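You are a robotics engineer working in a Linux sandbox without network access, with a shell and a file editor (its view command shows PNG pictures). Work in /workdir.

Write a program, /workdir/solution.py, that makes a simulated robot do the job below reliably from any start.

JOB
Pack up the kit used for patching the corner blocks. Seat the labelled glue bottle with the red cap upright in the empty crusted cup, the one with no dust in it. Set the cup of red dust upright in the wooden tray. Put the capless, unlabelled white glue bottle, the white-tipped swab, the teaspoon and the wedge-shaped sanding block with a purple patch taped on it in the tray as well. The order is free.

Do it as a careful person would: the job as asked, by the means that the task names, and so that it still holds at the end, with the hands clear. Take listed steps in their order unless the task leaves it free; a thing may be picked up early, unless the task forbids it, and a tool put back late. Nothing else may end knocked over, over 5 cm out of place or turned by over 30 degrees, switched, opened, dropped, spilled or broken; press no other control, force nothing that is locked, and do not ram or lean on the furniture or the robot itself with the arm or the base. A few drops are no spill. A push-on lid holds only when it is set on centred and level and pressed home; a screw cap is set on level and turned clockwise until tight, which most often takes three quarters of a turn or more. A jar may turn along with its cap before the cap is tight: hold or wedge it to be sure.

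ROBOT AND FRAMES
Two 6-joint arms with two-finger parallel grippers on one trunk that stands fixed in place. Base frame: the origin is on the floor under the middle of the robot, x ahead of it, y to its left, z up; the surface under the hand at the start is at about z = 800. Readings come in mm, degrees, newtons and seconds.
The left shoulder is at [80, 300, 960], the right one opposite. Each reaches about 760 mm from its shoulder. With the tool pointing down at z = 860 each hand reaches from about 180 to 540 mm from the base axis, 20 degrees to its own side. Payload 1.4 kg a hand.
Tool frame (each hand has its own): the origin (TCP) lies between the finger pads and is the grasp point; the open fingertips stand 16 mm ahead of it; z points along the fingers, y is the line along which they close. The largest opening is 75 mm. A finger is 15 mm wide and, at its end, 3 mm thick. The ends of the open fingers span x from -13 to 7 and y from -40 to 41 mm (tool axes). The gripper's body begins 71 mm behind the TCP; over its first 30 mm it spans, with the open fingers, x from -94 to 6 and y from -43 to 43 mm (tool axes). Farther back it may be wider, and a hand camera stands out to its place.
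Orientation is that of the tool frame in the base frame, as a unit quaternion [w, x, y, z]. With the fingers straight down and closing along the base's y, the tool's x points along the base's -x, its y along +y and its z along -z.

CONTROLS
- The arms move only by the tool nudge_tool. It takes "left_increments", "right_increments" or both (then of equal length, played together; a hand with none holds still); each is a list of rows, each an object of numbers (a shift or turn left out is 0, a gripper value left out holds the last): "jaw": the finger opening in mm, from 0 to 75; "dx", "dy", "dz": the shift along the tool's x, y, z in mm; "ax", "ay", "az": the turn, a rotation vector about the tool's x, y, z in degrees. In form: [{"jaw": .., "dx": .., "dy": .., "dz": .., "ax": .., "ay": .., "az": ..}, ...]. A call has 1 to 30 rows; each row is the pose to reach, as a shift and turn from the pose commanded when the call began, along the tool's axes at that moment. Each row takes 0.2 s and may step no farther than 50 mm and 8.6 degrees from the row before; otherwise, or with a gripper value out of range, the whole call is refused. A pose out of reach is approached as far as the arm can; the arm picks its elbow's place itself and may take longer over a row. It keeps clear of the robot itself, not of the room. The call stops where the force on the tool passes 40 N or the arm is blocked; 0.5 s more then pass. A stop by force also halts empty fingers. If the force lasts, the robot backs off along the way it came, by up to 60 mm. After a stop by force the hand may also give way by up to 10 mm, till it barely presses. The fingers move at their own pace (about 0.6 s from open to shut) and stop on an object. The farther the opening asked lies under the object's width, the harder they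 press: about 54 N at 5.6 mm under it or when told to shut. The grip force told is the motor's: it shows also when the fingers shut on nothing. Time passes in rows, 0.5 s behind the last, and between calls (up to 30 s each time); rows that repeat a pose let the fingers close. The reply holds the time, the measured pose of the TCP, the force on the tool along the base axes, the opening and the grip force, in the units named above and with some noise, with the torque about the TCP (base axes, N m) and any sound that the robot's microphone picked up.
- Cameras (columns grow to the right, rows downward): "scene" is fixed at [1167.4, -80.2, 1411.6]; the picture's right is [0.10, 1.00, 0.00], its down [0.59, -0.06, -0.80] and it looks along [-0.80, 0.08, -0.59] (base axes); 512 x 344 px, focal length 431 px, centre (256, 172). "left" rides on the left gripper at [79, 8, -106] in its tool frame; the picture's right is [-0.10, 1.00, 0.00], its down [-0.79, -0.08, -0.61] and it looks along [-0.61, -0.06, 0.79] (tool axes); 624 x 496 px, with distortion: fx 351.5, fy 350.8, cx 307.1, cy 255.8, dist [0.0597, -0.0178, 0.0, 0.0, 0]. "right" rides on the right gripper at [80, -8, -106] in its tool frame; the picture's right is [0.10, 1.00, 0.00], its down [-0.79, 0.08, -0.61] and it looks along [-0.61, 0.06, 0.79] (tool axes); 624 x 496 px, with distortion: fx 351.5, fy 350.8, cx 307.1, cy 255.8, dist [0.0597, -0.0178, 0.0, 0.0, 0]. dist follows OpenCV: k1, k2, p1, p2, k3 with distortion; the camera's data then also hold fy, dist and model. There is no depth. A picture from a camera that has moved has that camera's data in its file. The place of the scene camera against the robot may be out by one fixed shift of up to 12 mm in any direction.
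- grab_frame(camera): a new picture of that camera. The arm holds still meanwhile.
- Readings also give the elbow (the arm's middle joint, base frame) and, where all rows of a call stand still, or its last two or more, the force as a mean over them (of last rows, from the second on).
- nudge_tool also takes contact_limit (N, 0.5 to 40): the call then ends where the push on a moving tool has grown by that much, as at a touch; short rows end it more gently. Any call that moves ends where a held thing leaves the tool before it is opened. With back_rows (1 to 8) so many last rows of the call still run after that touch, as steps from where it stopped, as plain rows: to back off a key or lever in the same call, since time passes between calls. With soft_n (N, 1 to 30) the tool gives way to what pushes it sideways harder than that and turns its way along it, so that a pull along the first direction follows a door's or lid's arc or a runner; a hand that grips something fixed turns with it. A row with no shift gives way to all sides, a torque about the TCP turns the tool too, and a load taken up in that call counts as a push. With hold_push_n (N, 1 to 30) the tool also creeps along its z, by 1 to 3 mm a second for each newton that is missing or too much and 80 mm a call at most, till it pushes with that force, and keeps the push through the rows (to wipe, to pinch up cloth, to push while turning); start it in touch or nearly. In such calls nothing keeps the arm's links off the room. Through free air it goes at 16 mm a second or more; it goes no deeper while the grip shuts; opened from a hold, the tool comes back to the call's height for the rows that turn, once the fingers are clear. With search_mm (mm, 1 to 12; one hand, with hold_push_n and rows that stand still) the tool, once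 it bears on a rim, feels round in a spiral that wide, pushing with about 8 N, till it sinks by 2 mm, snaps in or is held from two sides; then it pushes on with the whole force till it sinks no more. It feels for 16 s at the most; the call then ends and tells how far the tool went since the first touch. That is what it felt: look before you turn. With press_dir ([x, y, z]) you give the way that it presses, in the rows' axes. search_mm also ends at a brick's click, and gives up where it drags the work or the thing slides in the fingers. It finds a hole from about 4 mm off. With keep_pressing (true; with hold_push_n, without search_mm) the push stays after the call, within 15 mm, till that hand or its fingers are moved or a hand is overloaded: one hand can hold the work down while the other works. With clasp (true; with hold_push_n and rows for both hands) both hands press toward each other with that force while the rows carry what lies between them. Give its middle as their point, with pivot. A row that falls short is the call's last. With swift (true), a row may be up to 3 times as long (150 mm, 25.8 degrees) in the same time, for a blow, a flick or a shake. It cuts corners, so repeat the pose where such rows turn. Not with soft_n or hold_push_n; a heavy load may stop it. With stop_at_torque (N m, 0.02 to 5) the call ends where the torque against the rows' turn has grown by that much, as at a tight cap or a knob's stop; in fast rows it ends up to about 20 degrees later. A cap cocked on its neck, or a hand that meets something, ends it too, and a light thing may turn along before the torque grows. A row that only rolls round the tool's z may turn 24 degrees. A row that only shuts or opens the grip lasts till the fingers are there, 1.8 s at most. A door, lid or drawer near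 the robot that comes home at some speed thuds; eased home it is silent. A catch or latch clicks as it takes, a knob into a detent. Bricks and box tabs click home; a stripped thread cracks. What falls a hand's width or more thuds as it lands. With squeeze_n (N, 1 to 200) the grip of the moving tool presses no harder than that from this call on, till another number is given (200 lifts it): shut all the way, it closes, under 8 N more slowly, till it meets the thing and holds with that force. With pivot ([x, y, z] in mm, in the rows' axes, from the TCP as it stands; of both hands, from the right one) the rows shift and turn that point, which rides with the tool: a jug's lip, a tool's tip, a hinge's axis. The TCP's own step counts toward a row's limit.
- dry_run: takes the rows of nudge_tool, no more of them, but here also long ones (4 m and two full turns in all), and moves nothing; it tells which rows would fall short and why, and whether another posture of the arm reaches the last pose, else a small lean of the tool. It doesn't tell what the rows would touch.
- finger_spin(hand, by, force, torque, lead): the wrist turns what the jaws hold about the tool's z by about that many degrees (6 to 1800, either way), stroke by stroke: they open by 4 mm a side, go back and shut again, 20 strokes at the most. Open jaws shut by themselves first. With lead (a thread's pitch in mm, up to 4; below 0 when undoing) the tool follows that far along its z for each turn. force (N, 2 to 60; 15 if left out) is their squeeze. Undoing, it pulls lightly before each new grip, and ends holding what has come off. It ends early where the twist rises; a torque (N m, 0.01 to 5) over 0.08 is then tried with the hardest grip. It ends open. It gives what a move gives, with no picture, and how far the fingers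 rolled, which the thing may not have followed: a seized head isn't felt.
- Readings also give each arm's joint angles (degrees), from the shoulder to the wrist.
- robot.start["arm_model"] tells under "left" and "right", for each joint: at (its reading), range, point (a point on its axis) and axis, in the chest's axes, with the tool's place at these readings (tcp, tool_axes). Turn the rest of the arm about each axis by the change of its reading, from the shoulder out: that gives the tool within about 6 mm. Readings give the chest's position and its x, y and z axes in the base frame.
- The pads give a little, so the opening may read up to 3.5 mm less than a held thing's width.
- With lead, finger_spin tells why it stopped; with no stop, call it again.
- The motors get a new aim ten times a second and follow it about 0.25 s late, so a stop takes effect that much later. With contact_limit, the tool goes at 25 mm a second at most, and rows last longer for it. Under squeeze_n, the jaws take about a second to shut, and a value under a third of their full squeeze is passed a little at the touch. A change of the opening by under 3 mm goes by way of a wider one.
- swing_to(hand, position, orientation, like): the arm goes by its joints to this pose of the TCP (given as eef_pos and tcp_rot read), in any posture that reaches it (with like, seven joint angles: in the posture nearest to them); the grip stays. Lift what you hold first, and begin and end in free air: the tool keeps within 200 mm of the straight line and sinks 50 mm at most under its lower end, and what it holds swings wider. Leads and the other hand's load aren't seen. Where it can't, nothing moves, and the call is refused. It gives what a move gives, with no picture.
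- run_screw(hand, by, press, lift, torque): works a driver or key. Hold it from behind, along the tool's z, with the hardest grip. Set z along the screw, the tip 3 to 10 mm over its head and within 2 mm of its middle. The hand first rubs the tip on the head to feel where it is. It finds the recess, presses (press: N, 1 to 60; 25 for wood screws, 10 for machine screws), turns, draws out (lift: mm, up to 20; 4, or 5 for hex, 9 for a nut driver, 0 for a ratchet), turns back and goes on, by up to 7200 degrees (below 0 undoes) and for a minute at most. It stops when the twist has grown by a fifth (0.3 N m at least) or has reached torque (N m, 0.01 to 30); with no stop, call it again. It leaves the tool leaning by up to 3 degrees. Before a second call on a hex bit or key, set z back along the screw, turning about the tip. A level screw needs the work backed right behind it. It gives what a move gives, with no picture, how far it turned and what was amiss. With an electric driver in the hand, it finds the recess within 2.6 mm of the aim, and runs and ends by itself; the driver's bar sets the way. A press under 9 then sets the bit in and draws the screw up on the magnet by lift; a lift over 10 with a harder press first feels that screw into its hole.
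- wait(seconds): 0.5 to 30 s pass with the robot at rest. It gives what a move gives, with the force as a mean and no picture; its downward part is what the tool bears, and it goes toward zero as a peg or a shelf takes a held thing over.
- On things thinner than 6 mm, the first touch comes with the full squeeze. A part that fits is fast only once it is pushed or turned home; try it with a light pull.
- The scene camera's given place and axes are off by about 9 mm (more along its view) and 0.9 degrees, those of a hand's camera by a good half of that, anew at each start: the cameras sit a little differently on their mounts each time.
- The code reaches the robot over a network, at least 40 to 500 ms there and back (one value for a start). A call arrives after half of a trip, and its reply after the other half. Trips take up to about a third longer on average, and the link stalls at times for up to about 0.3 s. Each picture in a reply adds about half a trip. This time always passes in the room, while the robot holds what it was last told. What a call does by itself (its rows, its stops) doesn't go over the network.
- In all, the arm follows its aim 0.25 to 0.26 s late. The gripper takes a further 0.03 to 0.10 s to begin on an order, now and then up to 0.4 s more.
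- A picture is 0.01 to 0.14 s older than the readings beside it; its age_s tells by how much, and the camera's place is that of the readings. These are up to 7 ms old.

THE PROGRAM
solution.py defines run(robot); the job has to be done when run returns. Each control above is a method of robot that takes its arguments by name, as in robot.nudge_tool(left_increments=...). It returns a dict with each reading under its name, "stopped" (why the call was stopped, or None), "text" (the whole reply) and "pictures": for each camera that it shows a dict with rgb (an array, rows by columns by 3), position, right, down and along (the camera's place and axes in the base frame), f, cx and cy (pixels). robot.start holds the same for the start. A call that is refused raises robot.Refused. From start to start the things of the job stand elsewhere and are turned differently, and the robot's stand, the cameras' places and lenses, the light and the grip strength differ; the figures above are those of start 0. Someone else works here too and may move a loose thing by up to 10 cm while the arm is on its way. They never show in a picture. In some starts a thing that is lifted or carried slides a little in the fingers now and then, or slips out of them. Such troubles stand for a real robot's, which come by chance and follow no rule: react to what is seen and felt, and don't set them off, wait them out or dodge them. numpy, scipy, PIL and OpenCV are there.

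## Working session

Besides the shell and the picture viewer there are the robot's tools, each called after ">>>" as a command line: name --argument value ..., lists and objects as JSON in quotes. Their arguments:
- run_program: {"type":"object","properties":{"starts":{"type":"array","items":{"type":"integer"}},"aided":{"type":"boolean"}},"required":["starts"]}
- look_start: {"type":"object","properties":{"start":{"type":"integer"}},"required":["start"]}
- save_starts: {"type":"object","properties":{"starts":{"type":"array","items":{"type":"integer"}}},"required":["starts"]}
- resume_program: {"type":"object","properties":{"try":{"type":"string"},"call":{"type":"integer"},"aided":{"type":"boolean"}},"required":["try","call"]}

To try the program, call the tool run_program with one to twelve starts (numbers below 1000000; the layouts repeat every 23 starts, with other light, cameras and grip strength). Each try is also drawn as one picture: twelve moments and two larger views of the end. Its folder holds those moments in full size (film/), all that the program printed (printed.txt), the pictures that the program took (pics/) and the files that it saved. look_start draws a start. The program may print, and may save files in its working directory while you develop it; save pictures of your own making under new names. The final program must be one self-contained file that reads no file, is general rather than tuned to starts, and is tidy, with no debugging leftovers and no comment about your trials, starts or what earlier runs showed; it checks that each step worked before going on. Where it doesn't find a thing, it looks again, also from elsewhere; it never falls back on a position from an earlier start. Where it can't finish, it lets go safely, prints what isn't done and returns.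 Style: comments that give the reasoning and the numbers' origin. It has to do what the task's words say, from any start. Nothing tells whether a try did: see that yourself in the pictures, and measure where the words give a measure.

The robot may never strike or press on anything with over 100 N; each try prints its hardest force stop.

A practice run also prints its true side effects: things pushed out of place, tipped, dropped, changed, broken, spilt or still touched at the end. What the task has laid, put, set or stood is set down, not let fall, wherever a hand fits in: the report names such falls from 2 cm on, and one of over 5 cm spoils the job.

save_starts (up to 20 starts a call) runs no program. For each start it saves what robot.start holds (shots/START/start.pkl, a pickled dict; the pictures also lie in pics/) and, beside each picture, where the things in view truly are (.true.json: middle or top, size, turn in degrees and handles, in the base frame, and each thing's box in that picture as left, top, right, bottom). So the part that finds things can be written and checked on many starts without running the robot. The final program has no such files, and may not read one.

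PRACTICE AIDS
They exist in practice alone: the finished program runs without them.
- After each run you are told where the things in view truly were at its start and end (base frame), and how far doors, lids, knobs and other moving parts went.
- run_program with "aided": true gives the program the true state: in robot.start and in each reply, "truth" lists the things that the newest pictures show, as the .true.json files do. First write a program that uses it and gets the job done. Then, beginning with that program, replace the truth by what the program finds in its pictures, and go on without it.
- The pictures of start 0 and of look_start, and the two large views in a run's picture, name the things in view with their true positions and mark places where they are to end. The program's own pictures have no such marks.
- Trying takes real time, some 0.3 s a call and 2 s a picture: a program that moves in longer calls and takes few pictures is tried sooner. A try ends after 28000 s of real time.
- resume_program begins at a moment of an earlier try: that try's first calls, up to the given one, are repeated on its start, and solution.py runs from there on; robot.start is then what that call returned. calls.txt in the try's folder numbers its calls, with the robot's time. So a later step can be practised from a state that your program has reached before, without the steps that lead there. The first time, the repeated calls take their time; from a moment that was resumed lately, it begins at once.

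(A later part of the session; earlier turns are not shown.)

```bash
cd /workdir && cat src/d_plan.py
```

```text
# ---------------------------------------------------------------- planning
# Plans are found by trying many at once and adding up what speaks against each. A cost of
# about 1 is a near miss or an awkward posture; from HOPELESS on something would touch.
HOPELESS = 9
RELEASE = 11  # mm by which the fingers open to let go: clear of the thing, and still of its neighbours
# (least, best, most) for: the TCP's place along the thing and its height, how far the fingers
# lean along the thing (tilt), and the opening on the way in. Width is what the fingers close on;
# aside is the distance from the thing's axis (the cup is pinched by its wall); roll is how far
# it may be turned about its length when let go, since it then settles by itself.
GRIPS = {
    SWAB: dict(squeeze=20, width=4, aside=0, roll=30, skew=0, along=(-18, -8, 4), height=(0, 0, 0), tilt=(-15, 10, 45), opening=(20, 36, 36)),
    SPOON: dict(squeeze=25, width=5, aside=0, roll=18, skew=0, along=(-10, 4, 12), height=(2, 2, 2), tilt=(-15, 10, 45), opening=(20, 36, 36)),
    BLOCK: dict(squeeze=20, width=31, aside=0, roll=6, skew=35, along=(-5, 0, 5), height=(18, 21, 27), tilt=(-15, 20, 55), opening=(46, 60, 72)),
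    BARE: dict(squeeze=15, width=33, aside=0, roll=2, skew=0, along=(0, 0, 0), height=(36, 42, 46), tilt=(25, 38, 55), opening=(48, 62, 62)),
    CAPPED: dict(squeeze=20, width=12, aside=0, roll=2, skew=0, along=(-2, 0, 0), height=(92, 92, 94), tilt=(10, 35, 64), opening=(32, 50, 50)),
    DUST: dict(squeeze=30, width=3, aside=33.5, roll=2, skew=0, along=(-8, -2, 2), height=(52, 54, 60), tilt=(10, 30, 64), opening=(16, 26, 26)),
}
# A lying bottle is taken by its top, with the fingers leaning back so that they can stand it up.
# Where they can't get at it so, it is first taken by its body and laid down beside the tray.
BY_THE_BODY = dict(GRIPS[BARE], skew=30, along=(-24, -8, 0), height=(18, 18, 24), tilt=(-15, 15, 45), opening=(43, 58, 62))
BY_THE_TOP = dict(GRIPS[CAPPED], squeeze=45, height=(18, 18, 20), tilt=(-34, -15, 45))
FALLEN_GRIPS = {CAPPED: dict(BY_THE_TOP, along=(48, 51, 54)), BARE: dict(BY_THE_TOP, along=(38, 39, 40)),
                BLOCK: dict(GRIPS[BLOCK], width=34, skew=25)}
# Where each should go in the tray: (away from the robot, to its left, turn). The flat things
# lie along the near wall, where the right arm reaches best. The cup, which is held highest,
# takes the corner farthest from the left arm, and the block and the bottle fill up from there.
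SLOTS = {SWAB: (-52, 0, 90), SPOON: (-29, 12, 90), DUST: (33, -52, 0), BLOCK: (10, 38, 90), BARE: (52, 62, 0)}


def hand_points(opening):
    """Points over the hand, and the radius that each stands for: fingers, body, camera, wrist."""
    z = np.array([16, 8, 0, -8, -20, -32, -45, -58])
    back, thick = (np.interp(-z, -FINGER[:, 0], FINGER[:, k]) for k in (1, 2))
    finger = np.vstack([vec(7, 0, z), vec(7, thick, z), vec(back, 0, z), vec(back, thick, z),
                        vec(back / 2, thick, z)[3:], vec(7, 43, -58)[None]])
    finger = finger + vec(0, np.asarray(opening)[..., None] / 2, 0)
    balls = np.array([(x, y, -78, 20) for x in (-76, -44, -12) for y in (-25, 0, 25)]
                     + [(84, 0, -110, 22), (55, 0, -115, 9), (30, 0, -115, 9)]
                     + [(-44, 0, z, 40) for z in (-135, -185, -235)])
    points = np.concatenate([finger, finger * (1, -1, 1), np.broadcast_to(balls[:, :3], finger.shape[:-2] + (len(balls), 3))], -2)
    return points, np.r_[np.zeros(2 * finger.shape[-2]), balls[:, 3]]


def crowding(gaps, room):
    return ((room - gaps).clip(0) / room) ** 2 + 2 * (1 - gaps).clip(0)


def clash(things, points, radii=0.0, room=15):
    """Cost of bringing each set of points (... x n x 3) close to things (name -> pose)."""
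    cost = np.zeros(points.shape[:-2])
    radii = np.broadcast_to(radii, points.shape[:-1])
    for name, pose in things.items():
        corners = apply(pose, CORNERS[name])
        near = np.logical_and.reduce([abs(points[..., k] - (low + high) / 2) < (high - low) / 2 + room + radii
                                      for k, (low, high) in enumerate(zip(corners.min(0), corners.max(0)))])
        if near.any():
            gaps = np.full(near.shape, float(room))
            gaps[near] = gap(name, pose, points[near]) - radii[near]
            cost += crowding(gaps.min(-1), room)
    return cost


def strain(world, hand, tools):
    """Cost of poses at the end of the arm's reach (516 mm straight) or of a joint's range."""
    joints, span = world.joints_for(hand, tools)
    over = np.maximum(JOINT_LOW + 5 - joints, joints - JOINT_HIGH + 5)
    return (2 * (span - 513).clip(0) + 0.2 * ((span - 485).clip(0) / 25) ** 2
            + over.clip(0).sum(-1) + 0.05 * (((over + 20).clip(0) / 20) ** 2).sum(-1))


def trouble(world, hand, tools, opening, name=None, grip=None, room=15):
    """Cost of hand poses: reach, and nearness to the bench and to all but the named thing, which
    rides along if there is a grip (the tool's pose in the thing's frame)."""
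    others = world.standing(but=name)
    points, radii = hand_points(opening)
    points = apply(tools, points)
    over_bench = (points[..., 2] - radii)[..., radii > 0].min(-1) - BENCH - FLOORS[TRAY]
    cost = strain(world, hand, tools) + clash(others, points, radii, room) + crowding(over_bench, 12)
    if grip is not None:
        cost = cost + clash(others, apply(tools @ inv(grip), SKINS[name]), room=room - 5)
    return cost


def optimise(cost, ranges, rounds=40, crowd=70):
    """Differential evolution. `ranges` maps names to (least, best, most); cost(values) judges many
    at once, and leaving the best value costs a little more. Gives the least cost and its values."""
    names = list(ranges)
    low, best, high = np.array([[r[0], np.nan if r[1] is None else r[1], r[2]] for r in ranges.values()], float).T

    def judge(x):
        return cost(dict(zip(names, x.T))) + np.nansum(((x - best) / (high - low + 1e-6)) ** 2, axis=1)

    x = rng.uniform(low, high, (12 * crowd, len(names)))
    costs = judge(x)
    keep = np.argsort(costs)[:crowd]
    x, costs = x[keep], costs[keep]
    for _ in range(rounds):
        leaders = x[np.argsort(costs)[rng.integers(crowd // 5, size=crowd)]]
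        tried = x + rng.uniform(0.4, 0.9, (crowd, 1)) * (leaders - x + rng.permutation(x) - rng.permutation(x))
        tried = np.where(rng.random(x.shape) < 0.7, tried, x).clip(low, high)
        new = judge(tried)
        x[new < costs], costs = tried[new < costs], np.minimum(new, costs)
    return costs.min(), dict(zip(names, x[costs.argmin()]))


def persist(cost, ranges):
    """Optimise, and begin anew up to twice if the best plan is a poor one."""
    plans = [optimise(cost, ranges)]
    while len(plans) < 3 and min(least for least, _ in plans) > 1.5:
        plans.append(optimise(cost, ranges))
    return min(plans, key=lambda plan: plan[0])


def to_polar(hand, tool):
    """A pose as (azimuth, radius, height, heading from the azimuth, sideways lean, tilt) about the shoulder."""
    around = azimuth(hand, tool[:3, 3])
    angles = Rotation.from_matrix((spin(z=-around) @ tool @ spin(y=180))[:3, :3]).as_euler("ZXY", degrees=True)
    return np.r_[around, norm((tool[:3, 3] - shoulder(hand))[:2]), tool[2, 3], angles * (1, 1, -1)]


def from_polar(hand, polar):
    around, radius, height, heading, sideways, tilt = np.moveaxis(polar, -1, 0)
    return (frame(shoulder(hand) * (1, 1, 0), vec(0, 0, around)) @ frame(vec(radius, 0, height), vec(0, 0, heading))
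            @ spin(x=sideways) @ spin(y=180 - tilt))


def plan_travel(world, hand, goal, opening):
    """A way to a pose, by two points raised and drawn in as far as needed. Even steps in polar
    terms turn a carried thing only about the vertical. Gives the cost and the corner poses."""
    name = world.held(hand)
    grip = inv(world.pose(name)) @ world.pose(hand) if name else None
    start, end = to_polar(hand, world.pose(hand)), to_polar(hand, goal)

    def corners(v):
        first = start + vec(0, -v["in"], v["up"], 0, 0, 0) + 0.08 * (end - start)
        second = end + vec(0, -v["out"], v["down"], 0, 0, 0) - 0.08 * (end - start)
        return np.stack(np.broadcast_arrays(start, first, second, end), -2)

    # The way is tested every 15 mm or 8 degrees, so that no bottle neck slips between two tests.
    distance, angle = apart(world.pose(hand), goal)
    tests = np.r_[np.arange(1, 6) / 6, np.linspace(1, 2, 4 + int(max(distance / 15, angle / 8))), 2 + np.arange(1, 6) / 6]
    weights = np.array([np.interp(tests, range(4), row) for row in np.eye(4)]).T

    def cost(v):
        tools = from_polar(hand, weights @ corners(v))
        # Tested a little low and with wide berths: a fast arm trails its aim, and a load may slide down.
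        costs = trouble(world, hand, shift(z=-7) @ tools, opening, name, grip, room=40) + strain(world, hand, tools)
        if name:  # the load stays off the bench, and no nearer to its edge than need be
            costs += crowding(apply(tools @ inv(grip), SKINS[name])[..., 2].min(-1) - BENCH, 25)
            costs += ((min(world.pose(hand)[0, 3], goal[0, 3]) - tools[..., 0, 3]).clip(0) / 30) ** 2
        return costs.max(-1) + costs.sum(-1) / 3

    ranges = {"up": (0, 0, 140), "in": (0, 0, 150), "down": (0, 0, 140), "out": (0, 0, 150)}
    least, values = optimise(cost, ranges, rounds=8, crowd=15)
    return least, from_polar(hand, corners(values))


def backed_off(tools, up, back):
    """A hand pose raised, and drawn back toward its own camera."""
    behind = unit(np.cross(tools[..., :3, 1], (0, 0, -1)))
    return frame(behind * np.asarray(back)[..., None] + vec(0, 0, up)) @ tools


def tray_frame(world):
    """The tray's floor, with x away from the robot and y along the tray to the robot's left."""
    pose = world.pose(TRAY) @ shift(z=FLOORS[TRAY])
    return pose @ spin(z=90 if pose[0, 1] > 0 else -90)


def grip_rules(world, name, beside):
    return BY_THE_BODY if beside else (FALLEN_GRIPS if fallen(name, world.pose(name)) else GRIPS)[name]


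def grip_pose(world, hand, name, v):
    """The tool's pose in a thing's frame."""
    pose, along, height = world.pose(name), v["along"], v["height"]
    if name in ROUND and not fallen(name, pose):
        turn = azimuth(hand, pose[:3, 3]) - math.degrees(math.atan2(pose[1, 0], pose[0, 0])) + v["heading"]
    else:
        turn = 180 * (v["flip"] > 0)
        if name != SWAB:  # the swab alone is measured from the end that faces the hand's camera
            along = along * np.cos(np.radians(turn))
    if name in (SWAB, SPOON):  # flat things are gripped with the fingertips on the bench
        tilt = np.radians(v["tilt"])
        height = height + 16 * np.cos(tilt) + np.maximum(7 * np.sin(tilt), -5 * np.sin(tilt))
        along = along - 10 * np.sin(tilt)
    place = vec(along, np.sign(v["flip"]) * GRIPS[name]["aside"], height)
    return inv(stance(name, pose)) @ spin(z=turn) @ pointing(place, 0, v["tilt"])


def squared(name, pose, v):
    """A thing's pose once the closing pads have turned it square to themselves."""
    return footing(name, pose) @ spin(z=v["skew"]) @ stance(name, pose)


def rest_ranges(name, beside=False):
    """What is free in setting a thing down at its goal, or on the clear bench beside the tray."""
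    roll = GRIPS[name]["roll"]
    ranges = {"roll": (-roll, 0, roll), "pitch": (-4, 0, 4), "turn": (-90, None, 90), "over": (-1, None, 1),
              "rise": (50, 62, 90), "retreat": (0, 15, 60)}
    if beside:
        return dict(ranges, u=(-40, None, 80), beside=(180, 240, 290))
    if name == CAPPED:
        return dict(ranges, u=(-14, 0, 14), v=(-14, 0, 14))
    return dict(ranges, u=(-60, SLOTS[name][0], 60), v=(-80, SLOTS[name][1], 80))


def rest_pose(world, hand, name, grip, v):
    """The thing's pose when it is let go."""
    lie = stance(name, world.pose(name))
    if "beside" in v:  # as it lies, but with its top pointing away from the robot
        place = (tray_frame(world) @ shift(v["u"], SIDE[hand] * v["beside"], -FLOORS[TRAY]))[..., :3, 3]
        return frame(place, vec(0, 0, azimuth(hand, place) + v["turn"])) @ lie
    box = shift(*world.pose(CUP)[:3, 3] + (0, 0, FLOORS[CUP])) if name == CAPPED else tray_frame(world)
    place = box @ shift(v["u"], v["v"])
    if name in ROUND:
        heading = np.degrees(np.arctan2(-grip[..., 0, 1], grip[..., 1, 1]))
        upright = frame(place[..., :3, 3], vec(0, 0, azimuth(hand, place[..., :3, 3]) + v["turn"]))
        pose = upright @ spin(v["roll"], v["pitch"]) @ spin(z=-heading)
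    else:
        free = 1 if name == BLOCK else 0.15
        pose = place @ spin(z=SLOTS[name][2] + free * v["turn"] + 180 * (v["over"] > 0)) @ spin(v["roll"], v["pitch"]) @ lie
    # Leaning, it meets the floor with an edge.
    return shift(z=box[2, 3] - apply(pose, CORNERS[name])[..., 2].min(-1)) @ pose


def rest_cost(world, hand, name, grip, v):
    pose = rest_pose(world, hand, name, grip, v)
    tool = pose @ grip
    tools = np.stack([backed_off(tool, share * v["rise"], share * v["retreat"]) for share in (0, 0.3, 1)]
                     + [shift(z=v["rise"]) @ tool])
    width = world.opening[hand] if name in world.holder else grip_rules(world, name, "beside" in v)["width"]
    cost = trouble(world, hand, tools, width + RELEASE, name).sum(0)
    skin = apply(pose, SKINS[name])
    cost += 2 * clash(world.standing(but=name), skin, room=10)
    if "beside" in v:  # from there the arm has to reach the grip that stands it up
        cost += 3 * strain(world, hand, pose @ inv(STANCES[name][1]) @ pointing((50, 0, 18), 0, -22))
    elif name != CAPPED:
        tray = tray_frame(world)
        cost += (abs(apply(inv(tray), skin)[..., :2]) - (76, 96)).max((-1, -2)).clip(0)
        waiting = {other: tray @ frame((u, w, 0), (0, 0, turn)) for other, (u, w, turn) in SLOTS.items()
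                   if other != name and not world.inside(other, TRAY)}
        cost += 0.2 * clash(waiting, skin, room=8) + ((v["u"] - SLOTS[name][0]) ** 2 + (v["v"] - SLOTS[name][1]) ** 2) / 45 ** 2
    return cost


def plan_rest(world, hand, name):
    """Where to set down the held thing. Gives the cost and the plan's values."""
    grip = inv(world.pose(name)) @ world.pose(hand)
    return persist(lambda v: rest_cost(world, hand, name, grip, v), rest_ranges(name))


def plan_pick(world, hand, name, beside=False):
    """A grip that suits both the thing's present place and its next. Gives the cost and the values."""
    pose, spec = world.pose(name), grip_rules(world, name, beside)

    def cost(v):
        grip = grip_pose(world, hand, name, v)
        tool = squared(name, pose, v) @ grip
        tools = np.stack([backed_off(tool, share * v["up"], share * v["back"]) for share in (0, 0.25, 0.55, 1)])
        points, radii = hand_points(v["opening"])
        own = clash({name: pose}, apply(tools, points), radii, room=7)
        return ((trouble(world, hand, tools, v["opening"], name, grip) + own).sum(0)
                + (v["skew"] / 25) ** 2 + rest_cost(world, hand, name, grip, v))

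    ranges = {key: spec[key] for key in ("along", "height", "tilt", "opening")}
    ranges.update(rest_ranges(name, beside), skew=(-spec["skew"], 0, spec["skew"]),
                  heading=(-80, 0, 80), flip=(-1, None, 1), up=(50, 70, 90), back=(0, 25, 70))
    return persist(cost, ranges)
```

```bash
cd /workdir && cat src/e_job.py
```

```text
# ---------------------------------------------------------------- moving
FRICTION = np.array([0.2, 0.7, 0.5, 0.37, 0.35, 0.37])  # degrees by which each joint trails its aim
OPEN = 75


class Setback(Exception):
    """A step did not work out; the job looks again and tries anew."""


class Arm:
    """Moves one hand to true poses. Rows count from the commanded pose, so that is kept here."""

    def __init__(self, robot, world, hand):
        self.robot, self.world, self.hand = robot, world, hand
        self.aim = world.joints[hand].copy()

    def send(self, aims, jaw=None, **options):
        """Play joint aims, one to a row."""
        for first in range(0, len(aims), 30):
            batch = aims[first:first + 30]
            steps = to_six(inv(forward(self.hand, self.aim)) @ forward(self.hand, batch))
            rows = [dict(zip(("dx", "dy", "dz", "ax", "ay", "az"), step.tolist())) for step in steps]
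            if jaw is not None:
                rows = [dict(row, jaw=float(jaw)) for row in rows]
            try:
                reply = self.robot.nudge_tool(**{self.hand + "_increments": rows}, **options)
            except self.robot.Refused as refusal:
                raise Setback(f"a move of the {self.hand} arm was refused: {refusal}") from None
            self.world.read(reply)
            self.aim = batch[-1].copy()
            if reply["stopped"] or abs(self.aim - self.world.joints[self.hand]).max() > 6:
                self.aim = self.world.joints[self.hand].copy()
                raise Setback(f"the {self.hand} arm was stopped: {reply['stopped'] or 'it fell short'}")

    def glide(self, corners, pace=25, jaw=None):
        """Go through poses at up to `pace` mm a row, easing in and out."""
        hand, world = self.hand, self.world
        polar = np.array([to_polar(hand, pose) for pose in [world.pose(hand), *corners]])
        shares = np.linspace(0, len(corners), 40 * len(corners) + 1)
        fine = np.column_stack([np.interp(shares, range(len(polar)), column) for column in polar.T])
        poses = from_polar(hand, fine)
        distance, angle = apart(poses[:-1], poses[1:])
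        rows = np.r_[0, np.cumsum(np.maximum(distance / pace, angle / 5) + 1e-6)]
        time = np.linspace(0, 1, int(1.3 * rows[-1]) + 3)[1:]
        at = rows[-1] * (time - 0.3 * np.sin(2 * np.pi * time) / (2 * np.pi))
        joints = world.joints_for(hand, from_polar(hand, np.column_stack([np.interp(at, rows, c) for c in fine.T])))[0]
        # Each joint is aimed ahead by its friction, in the direction in which it is moving.
        lead, last, aims = self.aim - world.joints[hand], world.joints[hand], []
        for wanted in joints:
            lead, last = np.clip(lead + 4 * (wanted - last), -FRICTION, FRICTION), wanted
            aims.append(wanted + lead)
        self.send(self.reachable(np.array(aims)), jaw)

    @staticmethod
    def reachable(aims):
        low = JOINT_LOW + 1.0
        low[2] = ELBOW_STRAIGHT + 6
        return aims.clip(low, JOINT_HIGH - 1)

    def travel(self, goal, jaw=None):
        """Go to a pose by a way that is clear of everything known."""
        opening = max(self.world.opening[self.hand], jaw or 0)
        _, corners = plan_travel(self.world, self.hand, goal, opening)
        self.glide(corners[1:], 22 if self.world.held(self.hand) else 30, jaw)

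    def grip(self, jaw, squeeze=200):
        self.send(np.array([self.aim] * 2), jaw, squeeze_n=squeeze)
        return self.world.opening[self.hand]


# ---------------------------------------------------------------- the job
# The flat things go in first, while there is room for the fingers beside them.
GOALS = {SWAB: TRAY, SPOON: TRAY, CAPPED: CUP, DUST: TRAY, BLOCK: TRAY, BARE: TRAY}
LOOKOUTS = [(480, -250), (640, -200), (560, -30), (480, 250), (650, 200), (600, 30), (420, -400), (420, 400)]


class Job:
    def __init__(self, robot):
        self.world = World(robot)
        self.arms = {hand: Arm(robot, self.world, hand) for hand in SIDE}
        self.parked = set()
        self.refuge = None  # where the held thing can be left if it can't go to its goal
        self.width = 0  # and how wide it is where the fingers hold it
        self.regripped = set()
        self.lost = set()  # things that a whole hunt did not turn up

    def park(self, hand):
        """Out to the side and high: clear of the things, the other arm and the scene camera's view."""
        if hand not in self.parked:
            self.arms[hand].travel(from_polar(hand, np.array([65 * SIDE[hand], 270, 1030, 0, 0, 10])), OPEN)
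            self.parked.add(hand)

    def take(self, hand):
        """Give one arm the bench to itself."""
        self.park(OTHER[hand])
        self.parked.discard(hand)
        return self.arms[hand]

    def nearer_hand(self, point):
        middle = self.world.pose(TRAY)[1, 3] if TRAY in self.world.anchor else 0
        return "left" if point[1] > middle else "right"

    def view(self, hand, point, *focus, swing=0):
        """Look at a place from well above the tallest thing, with the place between the fingers."""
        tool = pointing((*point[:2], 990), azimuth(hand, np.asarray(point)) + swing, 15)
        polar = to_polar(hand, backed_off(tool, 0, 110))
        polar[1] = np.clip(polar[1], 240, 440)
        self.take(hand).travel(from_polar(hand, polar), OPEN)
        return self.world.look(hand, *focus)

    def overview(self):
        for hand in SIDE:
            self.park(hand)
        return self.world.look("scene")

    def survey(self):
        for hand, arm in self.arms.items():  # the hands start lower than the bottles' tops
            arm.glide([shift(z=90) @ self.world.pose(hand)])
        self.overview()
        self.hunt(*PARTS)

    def hunt(self, *names, near=None):
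        """Look all over the bench until these things are known."""
        def missing():
            return any(name not in self.world.anchor for name in names)

        if near is not None:
            self.overview()
        for point in LOOKOUTS if near is None else sorted(LOOKOUTS, key=lambda p: norm(p - near[:2])):
            if missing():
                self.view(self.nearer_hand(point), point)

    def find(self, name):
        """Get a good look at a thing, wherever it has got to."""
        world = self.world
        for _ in range(3):
            point = None
            for swing in (0, 30, -30) * (name in world.anchor):
                point = world.place(name)
                if self.view(self.nearer_hand(point), point, name, swing=swing).get(name) and name in world.proven:
                    return
                world.mistrust(name)
            world.forget(name)
            self.hunt(name, near=point)
            if name not in world.anchor:
                self.lost.add(name)
                break
        raise Setback(f"the {name} was not found")

    def choose_grip(self, name):
        """The nearer hand takes a thing, unless the other has a clearly better grip on it."""
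        nearer = self.nearer_hand(self.world.place(name))
        for beside in (False, True) if self.toppled(name) else (False,):
            hand, (cost, plan) = nearer, plan_pick(self.world, nearer, name, beside)
            if cost > 4:
                other_cost, other_plan = plan_pick(self.world, OTHER[hand], name, beside)
                if other_cost < cost - 2:
                    hand, cost, plan = OTHER[hand], other_cost, other_plan
            if cost < HOPELESS:
                return hand, plan
        raise Setback(f"there is no safe grip on the {name}")

    def pick(self, name):
        """Come down on a thing in stages, checking at each that it is still where the plan has it."""
        hand, plan = self.choose_grip(name)
        world, arm = self.world, self.take(hand)
        planned = world.pose(name)

        def tool(share):
            pose = squared(name, world.pose(name), plan) @ grip_pose(world, hand, name, plan)
            return backed_off(pose, share * plan["up"], share * plan["back"])

        def check(tolerance):
            seen = world.look(hand, name).get(name)
            distance, _ = apart(planned, world.pose(name))
            _, angle = apart(level, tool(0))
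            if not seen or distance > tolerance or angle > 12:
                raise Setback(f"the {name} is not where it was seen")

        level = tool(0)
        arm.travel(tool(1), OPEN)
        check(20)
        planned = world.pose(name)
        arm.grip(plan["opening"])
        arm.glide([tool(0.7), tool(0.35)], 12)
        check(12)
        arm.glide([tool(0.15), tool(0)], 8)
        check(12)
        # Closing centres the thing and squares it to the pads; the rest of the miss stays in the grip.
        miss = from_six(to_six(inv(tool(0)) @ world.pose(hand)) * (1, 0, 1, 0, 1, 0))
        way_up, self.refuge = [tool(0.2), tool(0.45)], squared(name, world.pose(name), plan)
        grip, rules = grip_pose(world, hand, name, plan) @ miss, grip_rules(world, name, "beside" in plan)
        self.width = rules["width"]
        arm.grip(0, rules["squeeze"])
        if not self.feels(hand):
            raise Setback(f"the fingers missed the {name}")
        world.hold(name, hand, grip)
        arm.glide(way_up, 10)
        self.check_hold(hand, name)
        if (world.pose(hand) @ inv(grip) - world.pose(name))[2, 3] > 14:  # about the length of the pads
            self.put_back(name)
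            raise Setback(f"the {name} slid down in the fingers")
        if "beside" in plan:
            self.refuge = rest_pose(world, hand, name, grip, plan)
            self.put_back(name)

    def feels(self, hand):
        """Whether the fingers are stopped by something of about the held thing's width."""
        return max(self.width - 8, 0.8) < self.world.opening[hand] < self.width + 9

    def check_hold(self, hand, name, *focus, strictly=True):
        """The held thing must be felt and seen. Only one fresh grip is tried for one that is
        not seen as it should be, since the light may be to blame."""
        if not self.feels(hand):
            raise Setback(f"the {name} slipped out of the fingers")
        scores = self.world.look(hand, name, *focus)
        if strictly and scores.get(name) == 0 and name not in self.regripped:
            self.regripped.add(name)
            self.put_back(name)
            raise Setback(f"the {name} was not seen sitting well in the fingers")
        return scores

    def put(self, hand, name):
        """Carry the held thing over its goal, look at both, and set it down."""
        world, arm, box = self.world, self.arms[hand], GOALS[name]

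        def grip():
            return inv(world.pose(name)) @ world.pose(hand)

        def above(height):
            return shift(z=height) @ rest_pose(world, hand, name, grip(), plan) @ grip()

        def as_planned():
            seen = self.check_hold(hand, name, box, strictly=world.pose(name)[2, 3] > BENCH + 40)  # lower down it is in shade
            return (seen.get(box, 1) and norm((above(0) - world.pose(hand))[:2, 3]) < 15
                    and rest_cost(world, hand, name, grip(), plan) < cost + 3)

        for _ in range(3):
            cost, plan = plan_rest(world, hand, name)
            if cost > HOPELESS:
                raise Setback(f"there is no safe place for the {name}")
            arm.travel(above(plan["rise"]))
            if as_planned():
                break
            arm.travel(backed_off(world.pose(hand), 50, 60))  # more of the goal shows from farther off
            self.check_hold(hand, name, box)
            world.look("scene", box)
        else:
            raise Setback(f"the {box} is not where it was seen")
        arm.glide([above(plan["rise"] - 10), above(12)], 10)
        if not as_planned():
            raise Setback(f"the {name} or the {box} has shifted")
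        self.set_down(hand, name, above(0), plan["rise"], plan["retreat"])
        if not world.look(hand, name).get(name):
            self.find(name)

    def set_down(self, hand, name, tool, rise, retreat):
        """Aiming 3 mm too low makes sure of the touch; the soft arm then presses with 2 N or so."""
        world, arm = self.world, self.arms[hand]
        arm.glide([shift(z=6) @ tool, shift(z=-3) @ tool], 4)
        rests = world.pose(name)
        arm.grip(world.opening[hand] + RELEASE)
        world.stand(name, rests, 5)
        here = world.pose(hand)
        arm.glide([backed_off(here, share * rise, share * retreat) for share in (0.3, 1)], 10)
        arm.grip(OPEN)

    def recover(self):
        """After a setback: note what was lost, and lift the working hand clear."""
        world = self.world
        for hand in set(SIDE) - self.parked:
            arm, name = self.arms[hand], world.held(hand)
            if name and not self.feels(hand):
                world.stand(name, world.pose(name), 15)
                world.mistrust(name)
                name = None
            if not name and world.opening[hand] < 70:
                arm.grip(world.opening[hand] + RELEASE if world.opening[hand] < 15 else world.opening[hand])
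            here = world.pose(hand)
            if here[2, 3] < 950:
                rise = min(70, 970 - here[2, 3])
                arm.glide([backed_off(here, share * rise, share * 20) for share in (0.3, 1)], 10)

    def put_back(self, name):
        """Leave a thing that can't be delivered where it came from."""
        hand = self.world.holder[name]
        tool = self.refuge @ inv(self.world.pose(name)) @ self.world.pose(hand)
        if apart(tool, self.world.pose(hand))[0] > 45:
            self.arms[hand].travel(shift(z=60) @ tool)
            self.arms[hand].glide([shift(z=12) @ tool], 10)
        self.set_down(hand, name, tool, 70, 20)

    def toppled(self, name):
        return name in ROUND and fallen(name, self.world.pose(name))

    def done(self, name):
        world = self.world
        return name in world.proven - set(world.holder) and world.inside(name, GOALS[name]) and not self.toppled(name)

    def fetch(self, name):
        world = self.world
        if name not in world.holder:
            if GOALS[name] not in world.anchor:
                self.find(GOALS[name])
            self.find(name)
            if self.done(name):
                return
            self.pick(name)
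        if name in world.holder:
            self.put(world.holder[name], name)

    def deliver(self, name):
        for _ in range(5):
            if not self.done(name) and name not in self.lost:
                self.attempt(self.fetch, name)
        if name in self.world.holder:
            self.attempt(self.put_back, name)

    def inspect(self):
        """Look over the packed kit from two sides, and search for whatever shows from neither."""
        looks = [self.view(hand, self.world.pose(TRAY)[:3, 3]) for hand in SIDE if TRAY in self.world.anchor]
        looks.append(self.overview())
        for name in GOALS:
            if self.done(name) and not any(scores.get(name) for scores in looks):
                self.attempt(self.find, name)

    def attempt(self, step, *arguments):
        try:
            step(*arguments)
        except Setback as setback:
            print(f"Setback: {setback}.")
            with contextlib.suppress(Setback):
                self.recover()


def run(robot):
    job = Job(robot)
    job.attempt(job.survey)
    for _ in range(2):  # the second round takes up whatever the inspection finds amiss
        if not all(map(job.done, GOALS)):
            job.lost.clear()
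            for name in GOALS:
                job.deliver(name)
            job.attempt(job.inspect)
    for hand in SIDE:
        job.attempt(job.park, hand)
    for name in GOALS:
        if not job.done(name):
            print(f"Not done: the {name} was not seen in the {GOALS[name]}.")
```

```bash
cd /workdir && cat dev/n.sh dev/dbg.py | head -120; ls runs | tail -20
```

```text
#!/bin/bash
# n.sh RUN from to : notes between call numbers, without the lag columns
awk -v a=$2 -v b=$3 '$1>=a && $1<=b' /workdir/runs/$1*/notes.txt | sed -E 's/ lag \[[^]]*\]//; s/\.( |\])/\1/g; s/ +/ /g' | cut -c1-190
# ---- development wrapper (not part of the final program)
import pickle, time, traceback
np.set_printoptions(suppress=True, linewidth=200, precision=1)
_LOG, _TXT, _S = [], [], {'n': 0, 'truth': {}, 'view': None, 'clock': 0}
_AB = {TRAY: 'T', CUP: 'C', DUST: 'D', CAPPED: 'L', BARE: 'B', BLOCK: 'K', SWAB: 'W', SPOON: 'S'}
_NM = {'wooden tray': TRAY, 'bottle cup': CUP, 'red dust cup': DUST, 'labelled thin-glue bottle': CAPPED, 'bare thin-glue bottle': BARE, 'taped sanding block': BLOCK, 'glue swab': SWAB, 'teaspoon': SPOON}
def _note(*a): _TXT.append('%3d ' % _S['n'] + ' '.join(str(x) for x in a))
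class _Proxy:
    def __init__(s, robot):
        s.r = robot; s.Refused = robot.Refused; s.start = s.clean('start', {}, robot.start)
    def clean(s, name, k, r):
        r = dict(r); l = dict(r); l['pictures'] = {c: {a: b for a, b in p.items() if a != 'rgb'} for c, p in r.get('pictures', {}).items()}
        _LOG.append((name, k, l)); tr = r.pop('truth', None)
        if name in ('grab_frame', 'start'): _S['truth'] = {_NM[t['name']]: t for t in tr or [] if t['name'] in _NM and 'centre' in t and 'size' in t}
        if name == 'grab_frame': _S['rgb'] = r['pictures'][k['camera']]['rgb']
        extra = [x for x in r.get('text', '').split('\n') if not x.startswith(('clock', 'left', 'right', 'chest')) and name == 'nudge_tool']
        if extra or r.get('stopped'): _note('   !!', r.get('stopped'), ' / '.join(extra)[:300])
        _S['last'] = r if 'clock' in r else _S.get('last'); return r
    def __getattr__(s, name):
        def f(**k):
            _S['n'] += 1; return s.clean(name, k, getattr(s.r, name)(**k))
        return f
def _wrap(owner, name, after):
    f = getattr(owner, name) if owner else globals()[name]
    def g(*a, **k):
        r = f(*a, **k); after(r, *a, **k); return r
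    setattr(owner, name, g) if owner else globals().__setitem__(name, g)
def _aim(r, w, view, cam):
    if _S['view'] is not view: _S['view'] = view; _S['pre'] = view.pose.copy()
def _look(sc, w, cam, *a, **k):
    v = _S['view']; d = to_six(inv(_S['pre']) @ w.camera(cam)); out = []
    for n, s in sc.items():
        t = _S['truth'].get(n); e = ''
        if t and n in w.anchor:
            c = apply(w.pose(n), [[0, 0, {TRAY: 25, CUP: 31, DUST: 32, CAPPED: 52, BARE: 52, BLOCK: 18, SWAB: 4, SPOON: 7}[n]]])[0]; e = '/%.0f' % norm(c - t['centre'])
            if n in w.holder: e += '(dz%.0f tilt %.0f vs %s)' % (c[2] - t['centre'][2], lean(w.pose(n)), t['tilt'])
        out.append('%s%s%.2f%s' % (_AB[n], '*' * (n in w.holder), s, e))
    _note('look', cam[0], 'corr %.1f %.1f' % (norm(d[:3]), norm(d[3:])), ' '.join(out))
    im = _S['rgb'][:, :, ::-1].copy(); w.aim(v, cam)
    for n in w.anchor:
        o = Outline(v, n, w.pose(n), spacing=5)
        for u in v.pixels(o.points, w.pose(n)): cv2.circle(im, (int(u[0] * 16), int(u[1] * 16)), 14, (0, 255, 0) if sc.get(n, 0) > 0 else (0, 0, 255), -1, cv2.LINE_AA, 4)
    cv2.imwrite('o%03d.jpg' % _S['n'], im, [cv2.IMWRITE_JPEG_QUALITY, 85])
def _moved(tag):
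    def f(r, arm, goal, *a, **k):
        g = goal[-1] if tag == 'glide' else goal; p = arm.world.pose(arm.hand); L = _S['last']
        _note(' ', tag, arm.hand[0], g[:3, 3].round(), 'err', p[:3, 3] - g[:3, 3], 'lag', (arm.aim - arm.world.joints[arm.hand]), 'Fz', L[arm.hand + '_force'][2], 'op', L[arm.hand + '_opening'])
    return f
def _fmt(v): return ' '.join('%s=%.0f' % (k, x) for k, x in v.items())
_wrap(World, 'aim', _aim); _wrap(World, 'look', _look); _wrap(Arm, 'glide', _moved('glide'))
_wrap(Arm, 'grip', lambda r, arm, jaw, *a, **k: _note('  grip', round(jaw), '->', r, _S['last'][arm.hand + '_grip_force']))
_wrap(None, 'plan_pick', lambda r, w, h, n, *a, **k: _note('PICK', h[0], n, '%.1f' % r[0], _fmt(r[1])))
_wrap(None, 'plan_rest', lambda r, w, h, n, *a, **k: _note('REST', h[0], n, '%.1f' % r[0], _fmt(r[-1])))
_wrap(None, 'plan_travel', lambda r, *a, **k: r[0] > 3 and _note('  travel cost %.1f' % r[0]))
_wrap(World, 'stand', lambda r, w, n, *a, **k: _note('  stand', n, w.place(n).round(), [i for i, l in enumerate(STANCES[n]) if l is w.anchor[n]]))
import copy
_SNAP, _snap0 = [], World.snap
def _snap(w, cam):
    _SNAP.append((_S['n'] + 1, cam, copy.deepcopy({k: v for k, v in w.__dict__.items() if k != 'robot'}))); return _snap0(w, cam)
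World.snap = _snap
_wrap(World, 'relocate', lambda r, w, n, *a, **k: _note('  RELOCATE', n))
_run, _print = run, print
def print(*a): _note('PRINT', *a); _print(_S['n'], *a)
def run(robot):
    t = time.process_time()
    try: _run(_Proxy(robot))
    except Exception: _note(traceback.format_exc()); _print(traceback.format_exc()[-600:])
    _note('cpu', round(time.process_time() - t), 'clock', _S['last']['clock'])
    open('notes.txt', 'w').write('\n'.join(_TXT) + '\n'); pickle.dump(_LOG, open('log.pkl', 'wb')); pickle.dump(_SNAP, open('snap.pkl', 'wb'))
010_start24
010_start26
010_start27
010_start29
010_start30
010_start31
011_start24
011_start33
011_start34
011_start36
011_start38
011_start39
011_start42
011_start43
012_start47
012_start51
013_start47
013_start49
013_start55
013_start57
```

>>> run_program --starts '[60,61]'

```text
start 60: the program ran to its end; ended at 417 s after 159 calls; force stops 0; side effects: none; picture: runs/014_start60/film.png
truly, at the start (base frame, mm): labelled thin-glue bottle middle [561.0, -74.0, 852.0], turned 67.0 degrees; bottle cup top [640.0, -32.0, 803.0], turned -90.0 degrees; taped sanding block middle [620.0, 289.0, 818.0], turned -8.0 degrees; wooden tray top [470.0, 70.0, 808.0], turned -92.0 degrees; red dust cup middle [612.0, 194.0, 832.0], turned 166.0 degrees; bare thin-glue bottle middle [430.0, 309.0, 852.0], turned 2.0 degrees; teaspoon middle [416.0, -211.0, 807.0], turned -120.0 degrees; glue swab middle [466.0, -120.0, 804.0], turned 0.0 degrees; wooden tray middle [470.0, 70.0, 825.0], turned -90.0 degrees; nozzle cap middle [561.0, -74.0, 895.0], turned 67.0 degrees; bottle cup middle [640.0, -30.0, 831.0], turned -90.0 degrees; sander hose middle [748.0, -531.0, 821.0]
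truly, at the end (base frame, mm): labelled thin-glue bottle middle [642.0, -30.0, 856.0], turned 72.0 degrees; bottle cup top [640.0, -32.0, 803.0], turned -90.0 degrees; taped sanding block middle [487.0, 103.0, 826.0], turned -76.0 degrees; wooden tray top [470.0, 70.0, 808.0], turned -92.0 degrees; red dust cup middle [503.0, 16.0, 840.0], turned 127.0 degrees; bare thin-glue bottle middle [513.0, 128.0, 860.0], turned 30.0 degrees; teaspoon middle [447.0, 83.0, 815.0], turned -84.0 degrees; glue swab middle [421.0, 68.0, 812.0], turned 97.0 degrees
truly, parts that move: sander lever turns from 0 (shut) to 9 (open) degrees: -0 at the start, -0 to -0 on the way, -0 at the end; sander pad turns from 0 (shut) to 360 (open) degrees: 0 at the start, 0 to 0 on the way, 0 at the end
Setback: the capless bottle slid down in the fingers.

start 61: the program ran to its end; ended at 443 s after 141 calls; force stops 0; side effects: none; picture: runs/014_start61/film.png
truly, at the start (base frame, mm): labelled thin-glue bottle middle [589.0, -171.0, 852.0], turned 26.0 degrees; bottle cup top [690.0, -132.0, 803.0], turned -90.0 degrees; taped sanding block middle [520.0, 259.0, 818.0], turned -53.0 degrees; wooden tray top [520.0, -30.0, 808.0], turned -92.0 degrees; red dust cup middle [751.0, 85.0, 832.0], turned -71.0 degrees; bare thin-glue bottle middle [449.0, 107.0, 852.0], turned 98.0 degrees; teaspoon middle [557.0, -378.0, 807.0], turned 115.0 degrees; glue swab middle [472.0, -285.0, 803.0], turned 3.0 degrees; nozzle cap middle [589.0, -171.0, 895.0], turned 26.0 degrees; wooden tray middle [520.0, -30.0, 825.0], turned -90.0 degrees; bottle cup middle [690.0, -130.0, 831.0], turned -90.0 degrees
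truly, at the end (base frame, mm): labelled thin-glue bottle middle [690.0, -131.0, 856.0], turned 29.0 degrees; bottle cup top [690.0, -132.0, 803.0], turned -90.0 degrees; taped sanding block middle [540.0, 4.0, 826.0], turned -77.0 degrees; wooden tray top [520.0, -30.0, 808.0], turned -92.0 degrees; red dust cup middle [550.0, -84.0, 840.0], turned -68.0 degrees; bare thin-glue bottle middle [571.0, 29.0, 860.0], turned 169.0 degrees; teaspoon middle [498.0, -18.0, 815.0], turned -86.0 degrees; glue swab middle [469.0, -34.0, 812.0], turned 97.0 degrees
truly, parts that move: sander lever turns from 0 (shut) to 9 (open) degrees: -0 at the start, -0 to -0 on the way, -0 at the end; sander pad turns from 0 (shut) to 360 (open) degrees: 0 at the start, 0 to 0 on the way, 0 at the end
```

View /workdir/runs/014_start60/film.png

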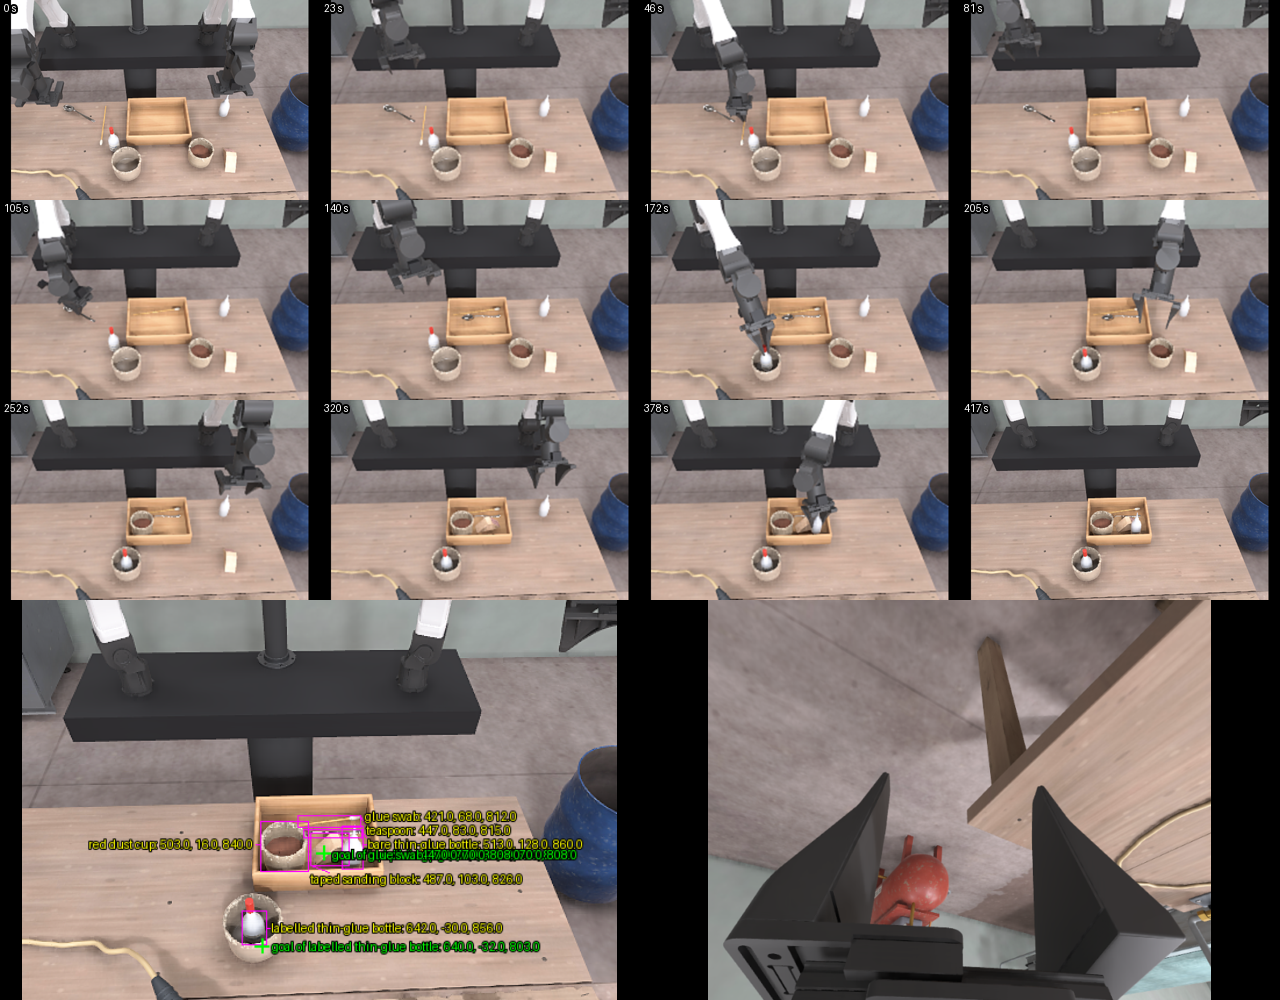

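```bash
cd /workdir; dev/n.sh 013_start49 62 80; echo ......; dev/n.sh 013_start49 150 172; echo ......; dev/n.sh 013_start57 232 250
```

```text
 62 grip 11 -> 10.9 0.0
 63 glide r [ 512 -244 970] err [11.4 -0.2 -3 ] Fz -3.9 op 10.9
 64 glide r [ 419 -236 990] err [ 0.1 0.9 -1.1] Fz -1.9 op 74.9
 65 look r corr 1.2 0.4 T0.72/7 C0.66/7 D0.68/8 L0.62/7 W0.52/8 S0.63/6
 65 PICK r teaspoon 0.0 along=4 height=2 tilt=17 opening=35 roll=2 pitch=1 turn=21 over=1 rise=59 retreat=16 u=-26 v=10 skew=0 heading=-2 flip=1 up=72 back=26
 66 glide r [ 499 -225 891] err [2.7 1.2 0.5] Fz 1.0 op 74.9
 67 look r corr 2.5 0.4 T0.74/8 C0.70/7 W0.67/9 S0.59/7
 68 grip 35 -> 35.0 0.2
 69 glide r [ 508 -212 844] err [-1.8 -0.6 -1.5] Fz 1.5 op 35.0
 70 look r corr 3.0 0.3 L0.60/7 W0.64/8 S0.50/7
 71 glide r [ 513 -204 819] err [3.2 0.5 1.8] Fz 1.0 op 35.0
 72 look r corr 1.4 0.1 L0.62/7 S0.50/7
 73 grip 0 -> 5.0 27.6
 74 !! stopped in row 6 (right hand): the held thing left the tool; the commanded pose is now the measured one stopped in row 6 (right hand): the held thing left the tool; the commanded pose
 74 PRINT Setback: the right arm was stopped: stopped in row 6 (right hand): the held thing left the tool; the commanded pose is now the measured one.
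 74 stand teaspoon [ 509 -208 800] [0]
 75 grip 11 -> 10.9 0.1
 76 glide r [ 496 -231 919] err [ 0.2 -0.2 -0.4] Fz -2.2 op 10.9
 77 glide r [ 402 -230 990] err [-0.7 -0.2 0.5] Fz 0.1 op 74.9
 78 look r corr 0.7 0.2 T0.73/8 C0.67/7 D0.67/9 L0.65/7 W0.67/9 S0.66/6
 78 PICK r teaspoon 0.0 along=5 height=2 tilt=18 opening=35 roll=2 pitch=0 turn=21 over=1 rise=60 retreat=15 u=-26 v=12 skew=0 heading=-7 flip=1 up=69 back=26
 79 glide r [ 494 -223 889] err [-0.3 -0.2 1 ] Fz -1.0 op 74.9
 80 look r corr 1.3 0.3 T0.74/8 C0.70/7 W0.72/9 S0.62/7
......
150 look l corr 0.9 0.0 K0.54/5
151 grip 0 -> 30.7 16.3
152 glide l [544 271 855] err [-0.5 -1.4 -0.6] Fz -1.2 op 30.7
153 look l corr 0.3 0.1 T0.73/2 K*0.52/5(dz-0 tilt 1 vs 0)
153 REST l sanding block 0.0 roll=-0 pitch=0 turn=4 over=0 rise=62 retreat=15 u=14 v=38
154 DROP sanding block
156 grip 75 -> 74.6 0.0
157 grip 75 -> 74.6 0.0
158 PRINT Setback: the left arm was stopped: it fell short.
159 REST l sanding block 0.0 roll=-0 pitch=0 turn=4 over=0 rise=63 retreat=15 u=14 v=38
160 PRINT Setback: the left arm was stopped: it fell short.
161 glide l [463 79 970] err [ 0.3 -0.7 -4.3] Fz -3.5 op 30.0
161 REST l sanding block 0.0 roll=-0 pitch=-0 turn=4 over=1 rise=62 retreat=14 u=14 v=38
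162 glide l [482 58 891] err [-2.4 1 -7.3] Fz 0.9 op 30.0
163 look l corr 2.5 1.1 T0.57/3 C0.57/5 D0.62/2 L0.59/4 K*0.40/17(dz16 tilt 1 vs 33) W0.70/1 S0.70/5
164 glide l [482 57 842] err [-2.9 0.2 21.3] Fz 12.2 op 30.0
165 look l corr 2.2 0.2 T0.56/3 C0.59/5 D0.57/3 K*0.41/16(dz15 tilt 1 vs 31) W0.75/1 S0.69/5
166 glide l [482 57 829] err [ 0.8 -3 35.1] Fz 14.8 op 30.0
167 grip 41 -> 40.9 0.0
167 stand sanding block [483 56 808] [0]
168 PRINT Setback: the left arm was stopped: it fell short.
169 grip 41 -> 40.9 0.1
170 glide l [473 95 970] err [1.8 0.7 9.1] Fz -3.6 op 40.9
171 glide l [313 312 990] err [ 0.6 -0.7 4.5] Fz 0.8 op 74.9
172 look l corr 1.9 0.6 T0.76/2 C0.63 D0.62/4 L0.56/4 B0.62/5 K0.71/2 S0.74/4
172 PICK l capless bottle 0.1 along=0 height=42 tilt=37 opening=62 roll=-0 pitch=-1 turn=27 over=-1 rise=60 retreat=10 u=49 v=54 skew=0 heading=6 flip=0 up=69 back=27
......
232 grip 0 -> 0.0 43.6
232 PRINT Setback: dropped for practice.
232 stand capless bottle [481 232 800] [0]
233 grip 11 -> 11.1 0.1
234 glide l [444 213 970] err [-0.1 -0 -0.9] Fz -2.1 op 11.1
235 glide l [372 250 990] err [-0.3 -0.6 -2.4] Fz -2.5 op 75.0
236 stand capless bottle [445 190 800] [1]
236 RELOCATE capless bottle
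236 look l corr 0.8 0.5 T0.76/11 D0.64/13 B0.74/8 K0.56/11 W0.79/11 S0.56/12
236 PICK l capless bottle 6.4 along=40 height=19 tilt=-13 opening=50 roll=-0 pitch=2 turn=-42 over=-1 rise=59 retreat=25 u=46 v=71 skew=0 heading=10 flip=-0 up=90 back=32
236 PICK r capless bottle 23.5 along=38 height=18 tilt=38 opening=32 roll=2 pitch=-4 turn=-90 over=1 rise=50 retreat=4 u=-40 v=-79 skew=0 heading=-72 flip=1 up=77 back=6
238 glide l [439 184 909] err [-0.6 0.3 -1.3] Fz 0.7 op 75.0
239 look l corr 2.0 0.1 T0.75/11 B0.72/7
240 grip 50 -> 50.0 0.0
241 glide l [428 168 850] err [-0.3 0.7 -2.5] Fz 0.4 op 50.0
242 look l corr 1.2 0.1 B0.67/7
243 glide l [421 159 819] err [ 4.2 9.4 22.7] Fz 13.8 op 49.6
244 look l corr 1.3 0.1 B0.72/7
245 grip 0 -> 0.0 44.5
245 PRINT Setback: the fingers missed the capless bottle.
246 grip 11 -> 10.9 0.0
247 glide l [442 181 907] err [-0.6 0.5 0.1] Fz -1.7 op 11.1
249 glide l [339 221 990] err [ 1.7 0.4 -2 ] Fz -4.2 op 75.0
250 stand capless bottle [452 195 800] [1]
250 RELOCATE capless bottle
250 look l corr 1.1 0.3 T0.77/13 D0.68/15 B0.72/8 W0.63/12 S0.48/13
250 PICK l capless bottle 9.1 along=40 height=19 tilt=-16 opening=49 roll=-0 pitch=2 turn=-26 over=-0 rise=61 retreat=23 u=49 v=70 skew=0 heading=33 flip=-1 up=85 back=60
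250 PICK r capless bottle 33.3 along=39 height=19 tilt=32 opening=46 roll=1 pitch=-3 turn=-89 over=0 rise=55 retreat=50 u=-46 v=-77 skew=0 heading=1 flip=0 up=61 back=13
250 PICK l capless bottle 0.0 along=-8 height=18 tilt=15 opening=57 roll=0 pitch=-0 turn=86 over=-0 rise=61 retreat=15 u=-30 beside=237 skew=1 heading=3 flip=-1 up=70 back=24
```

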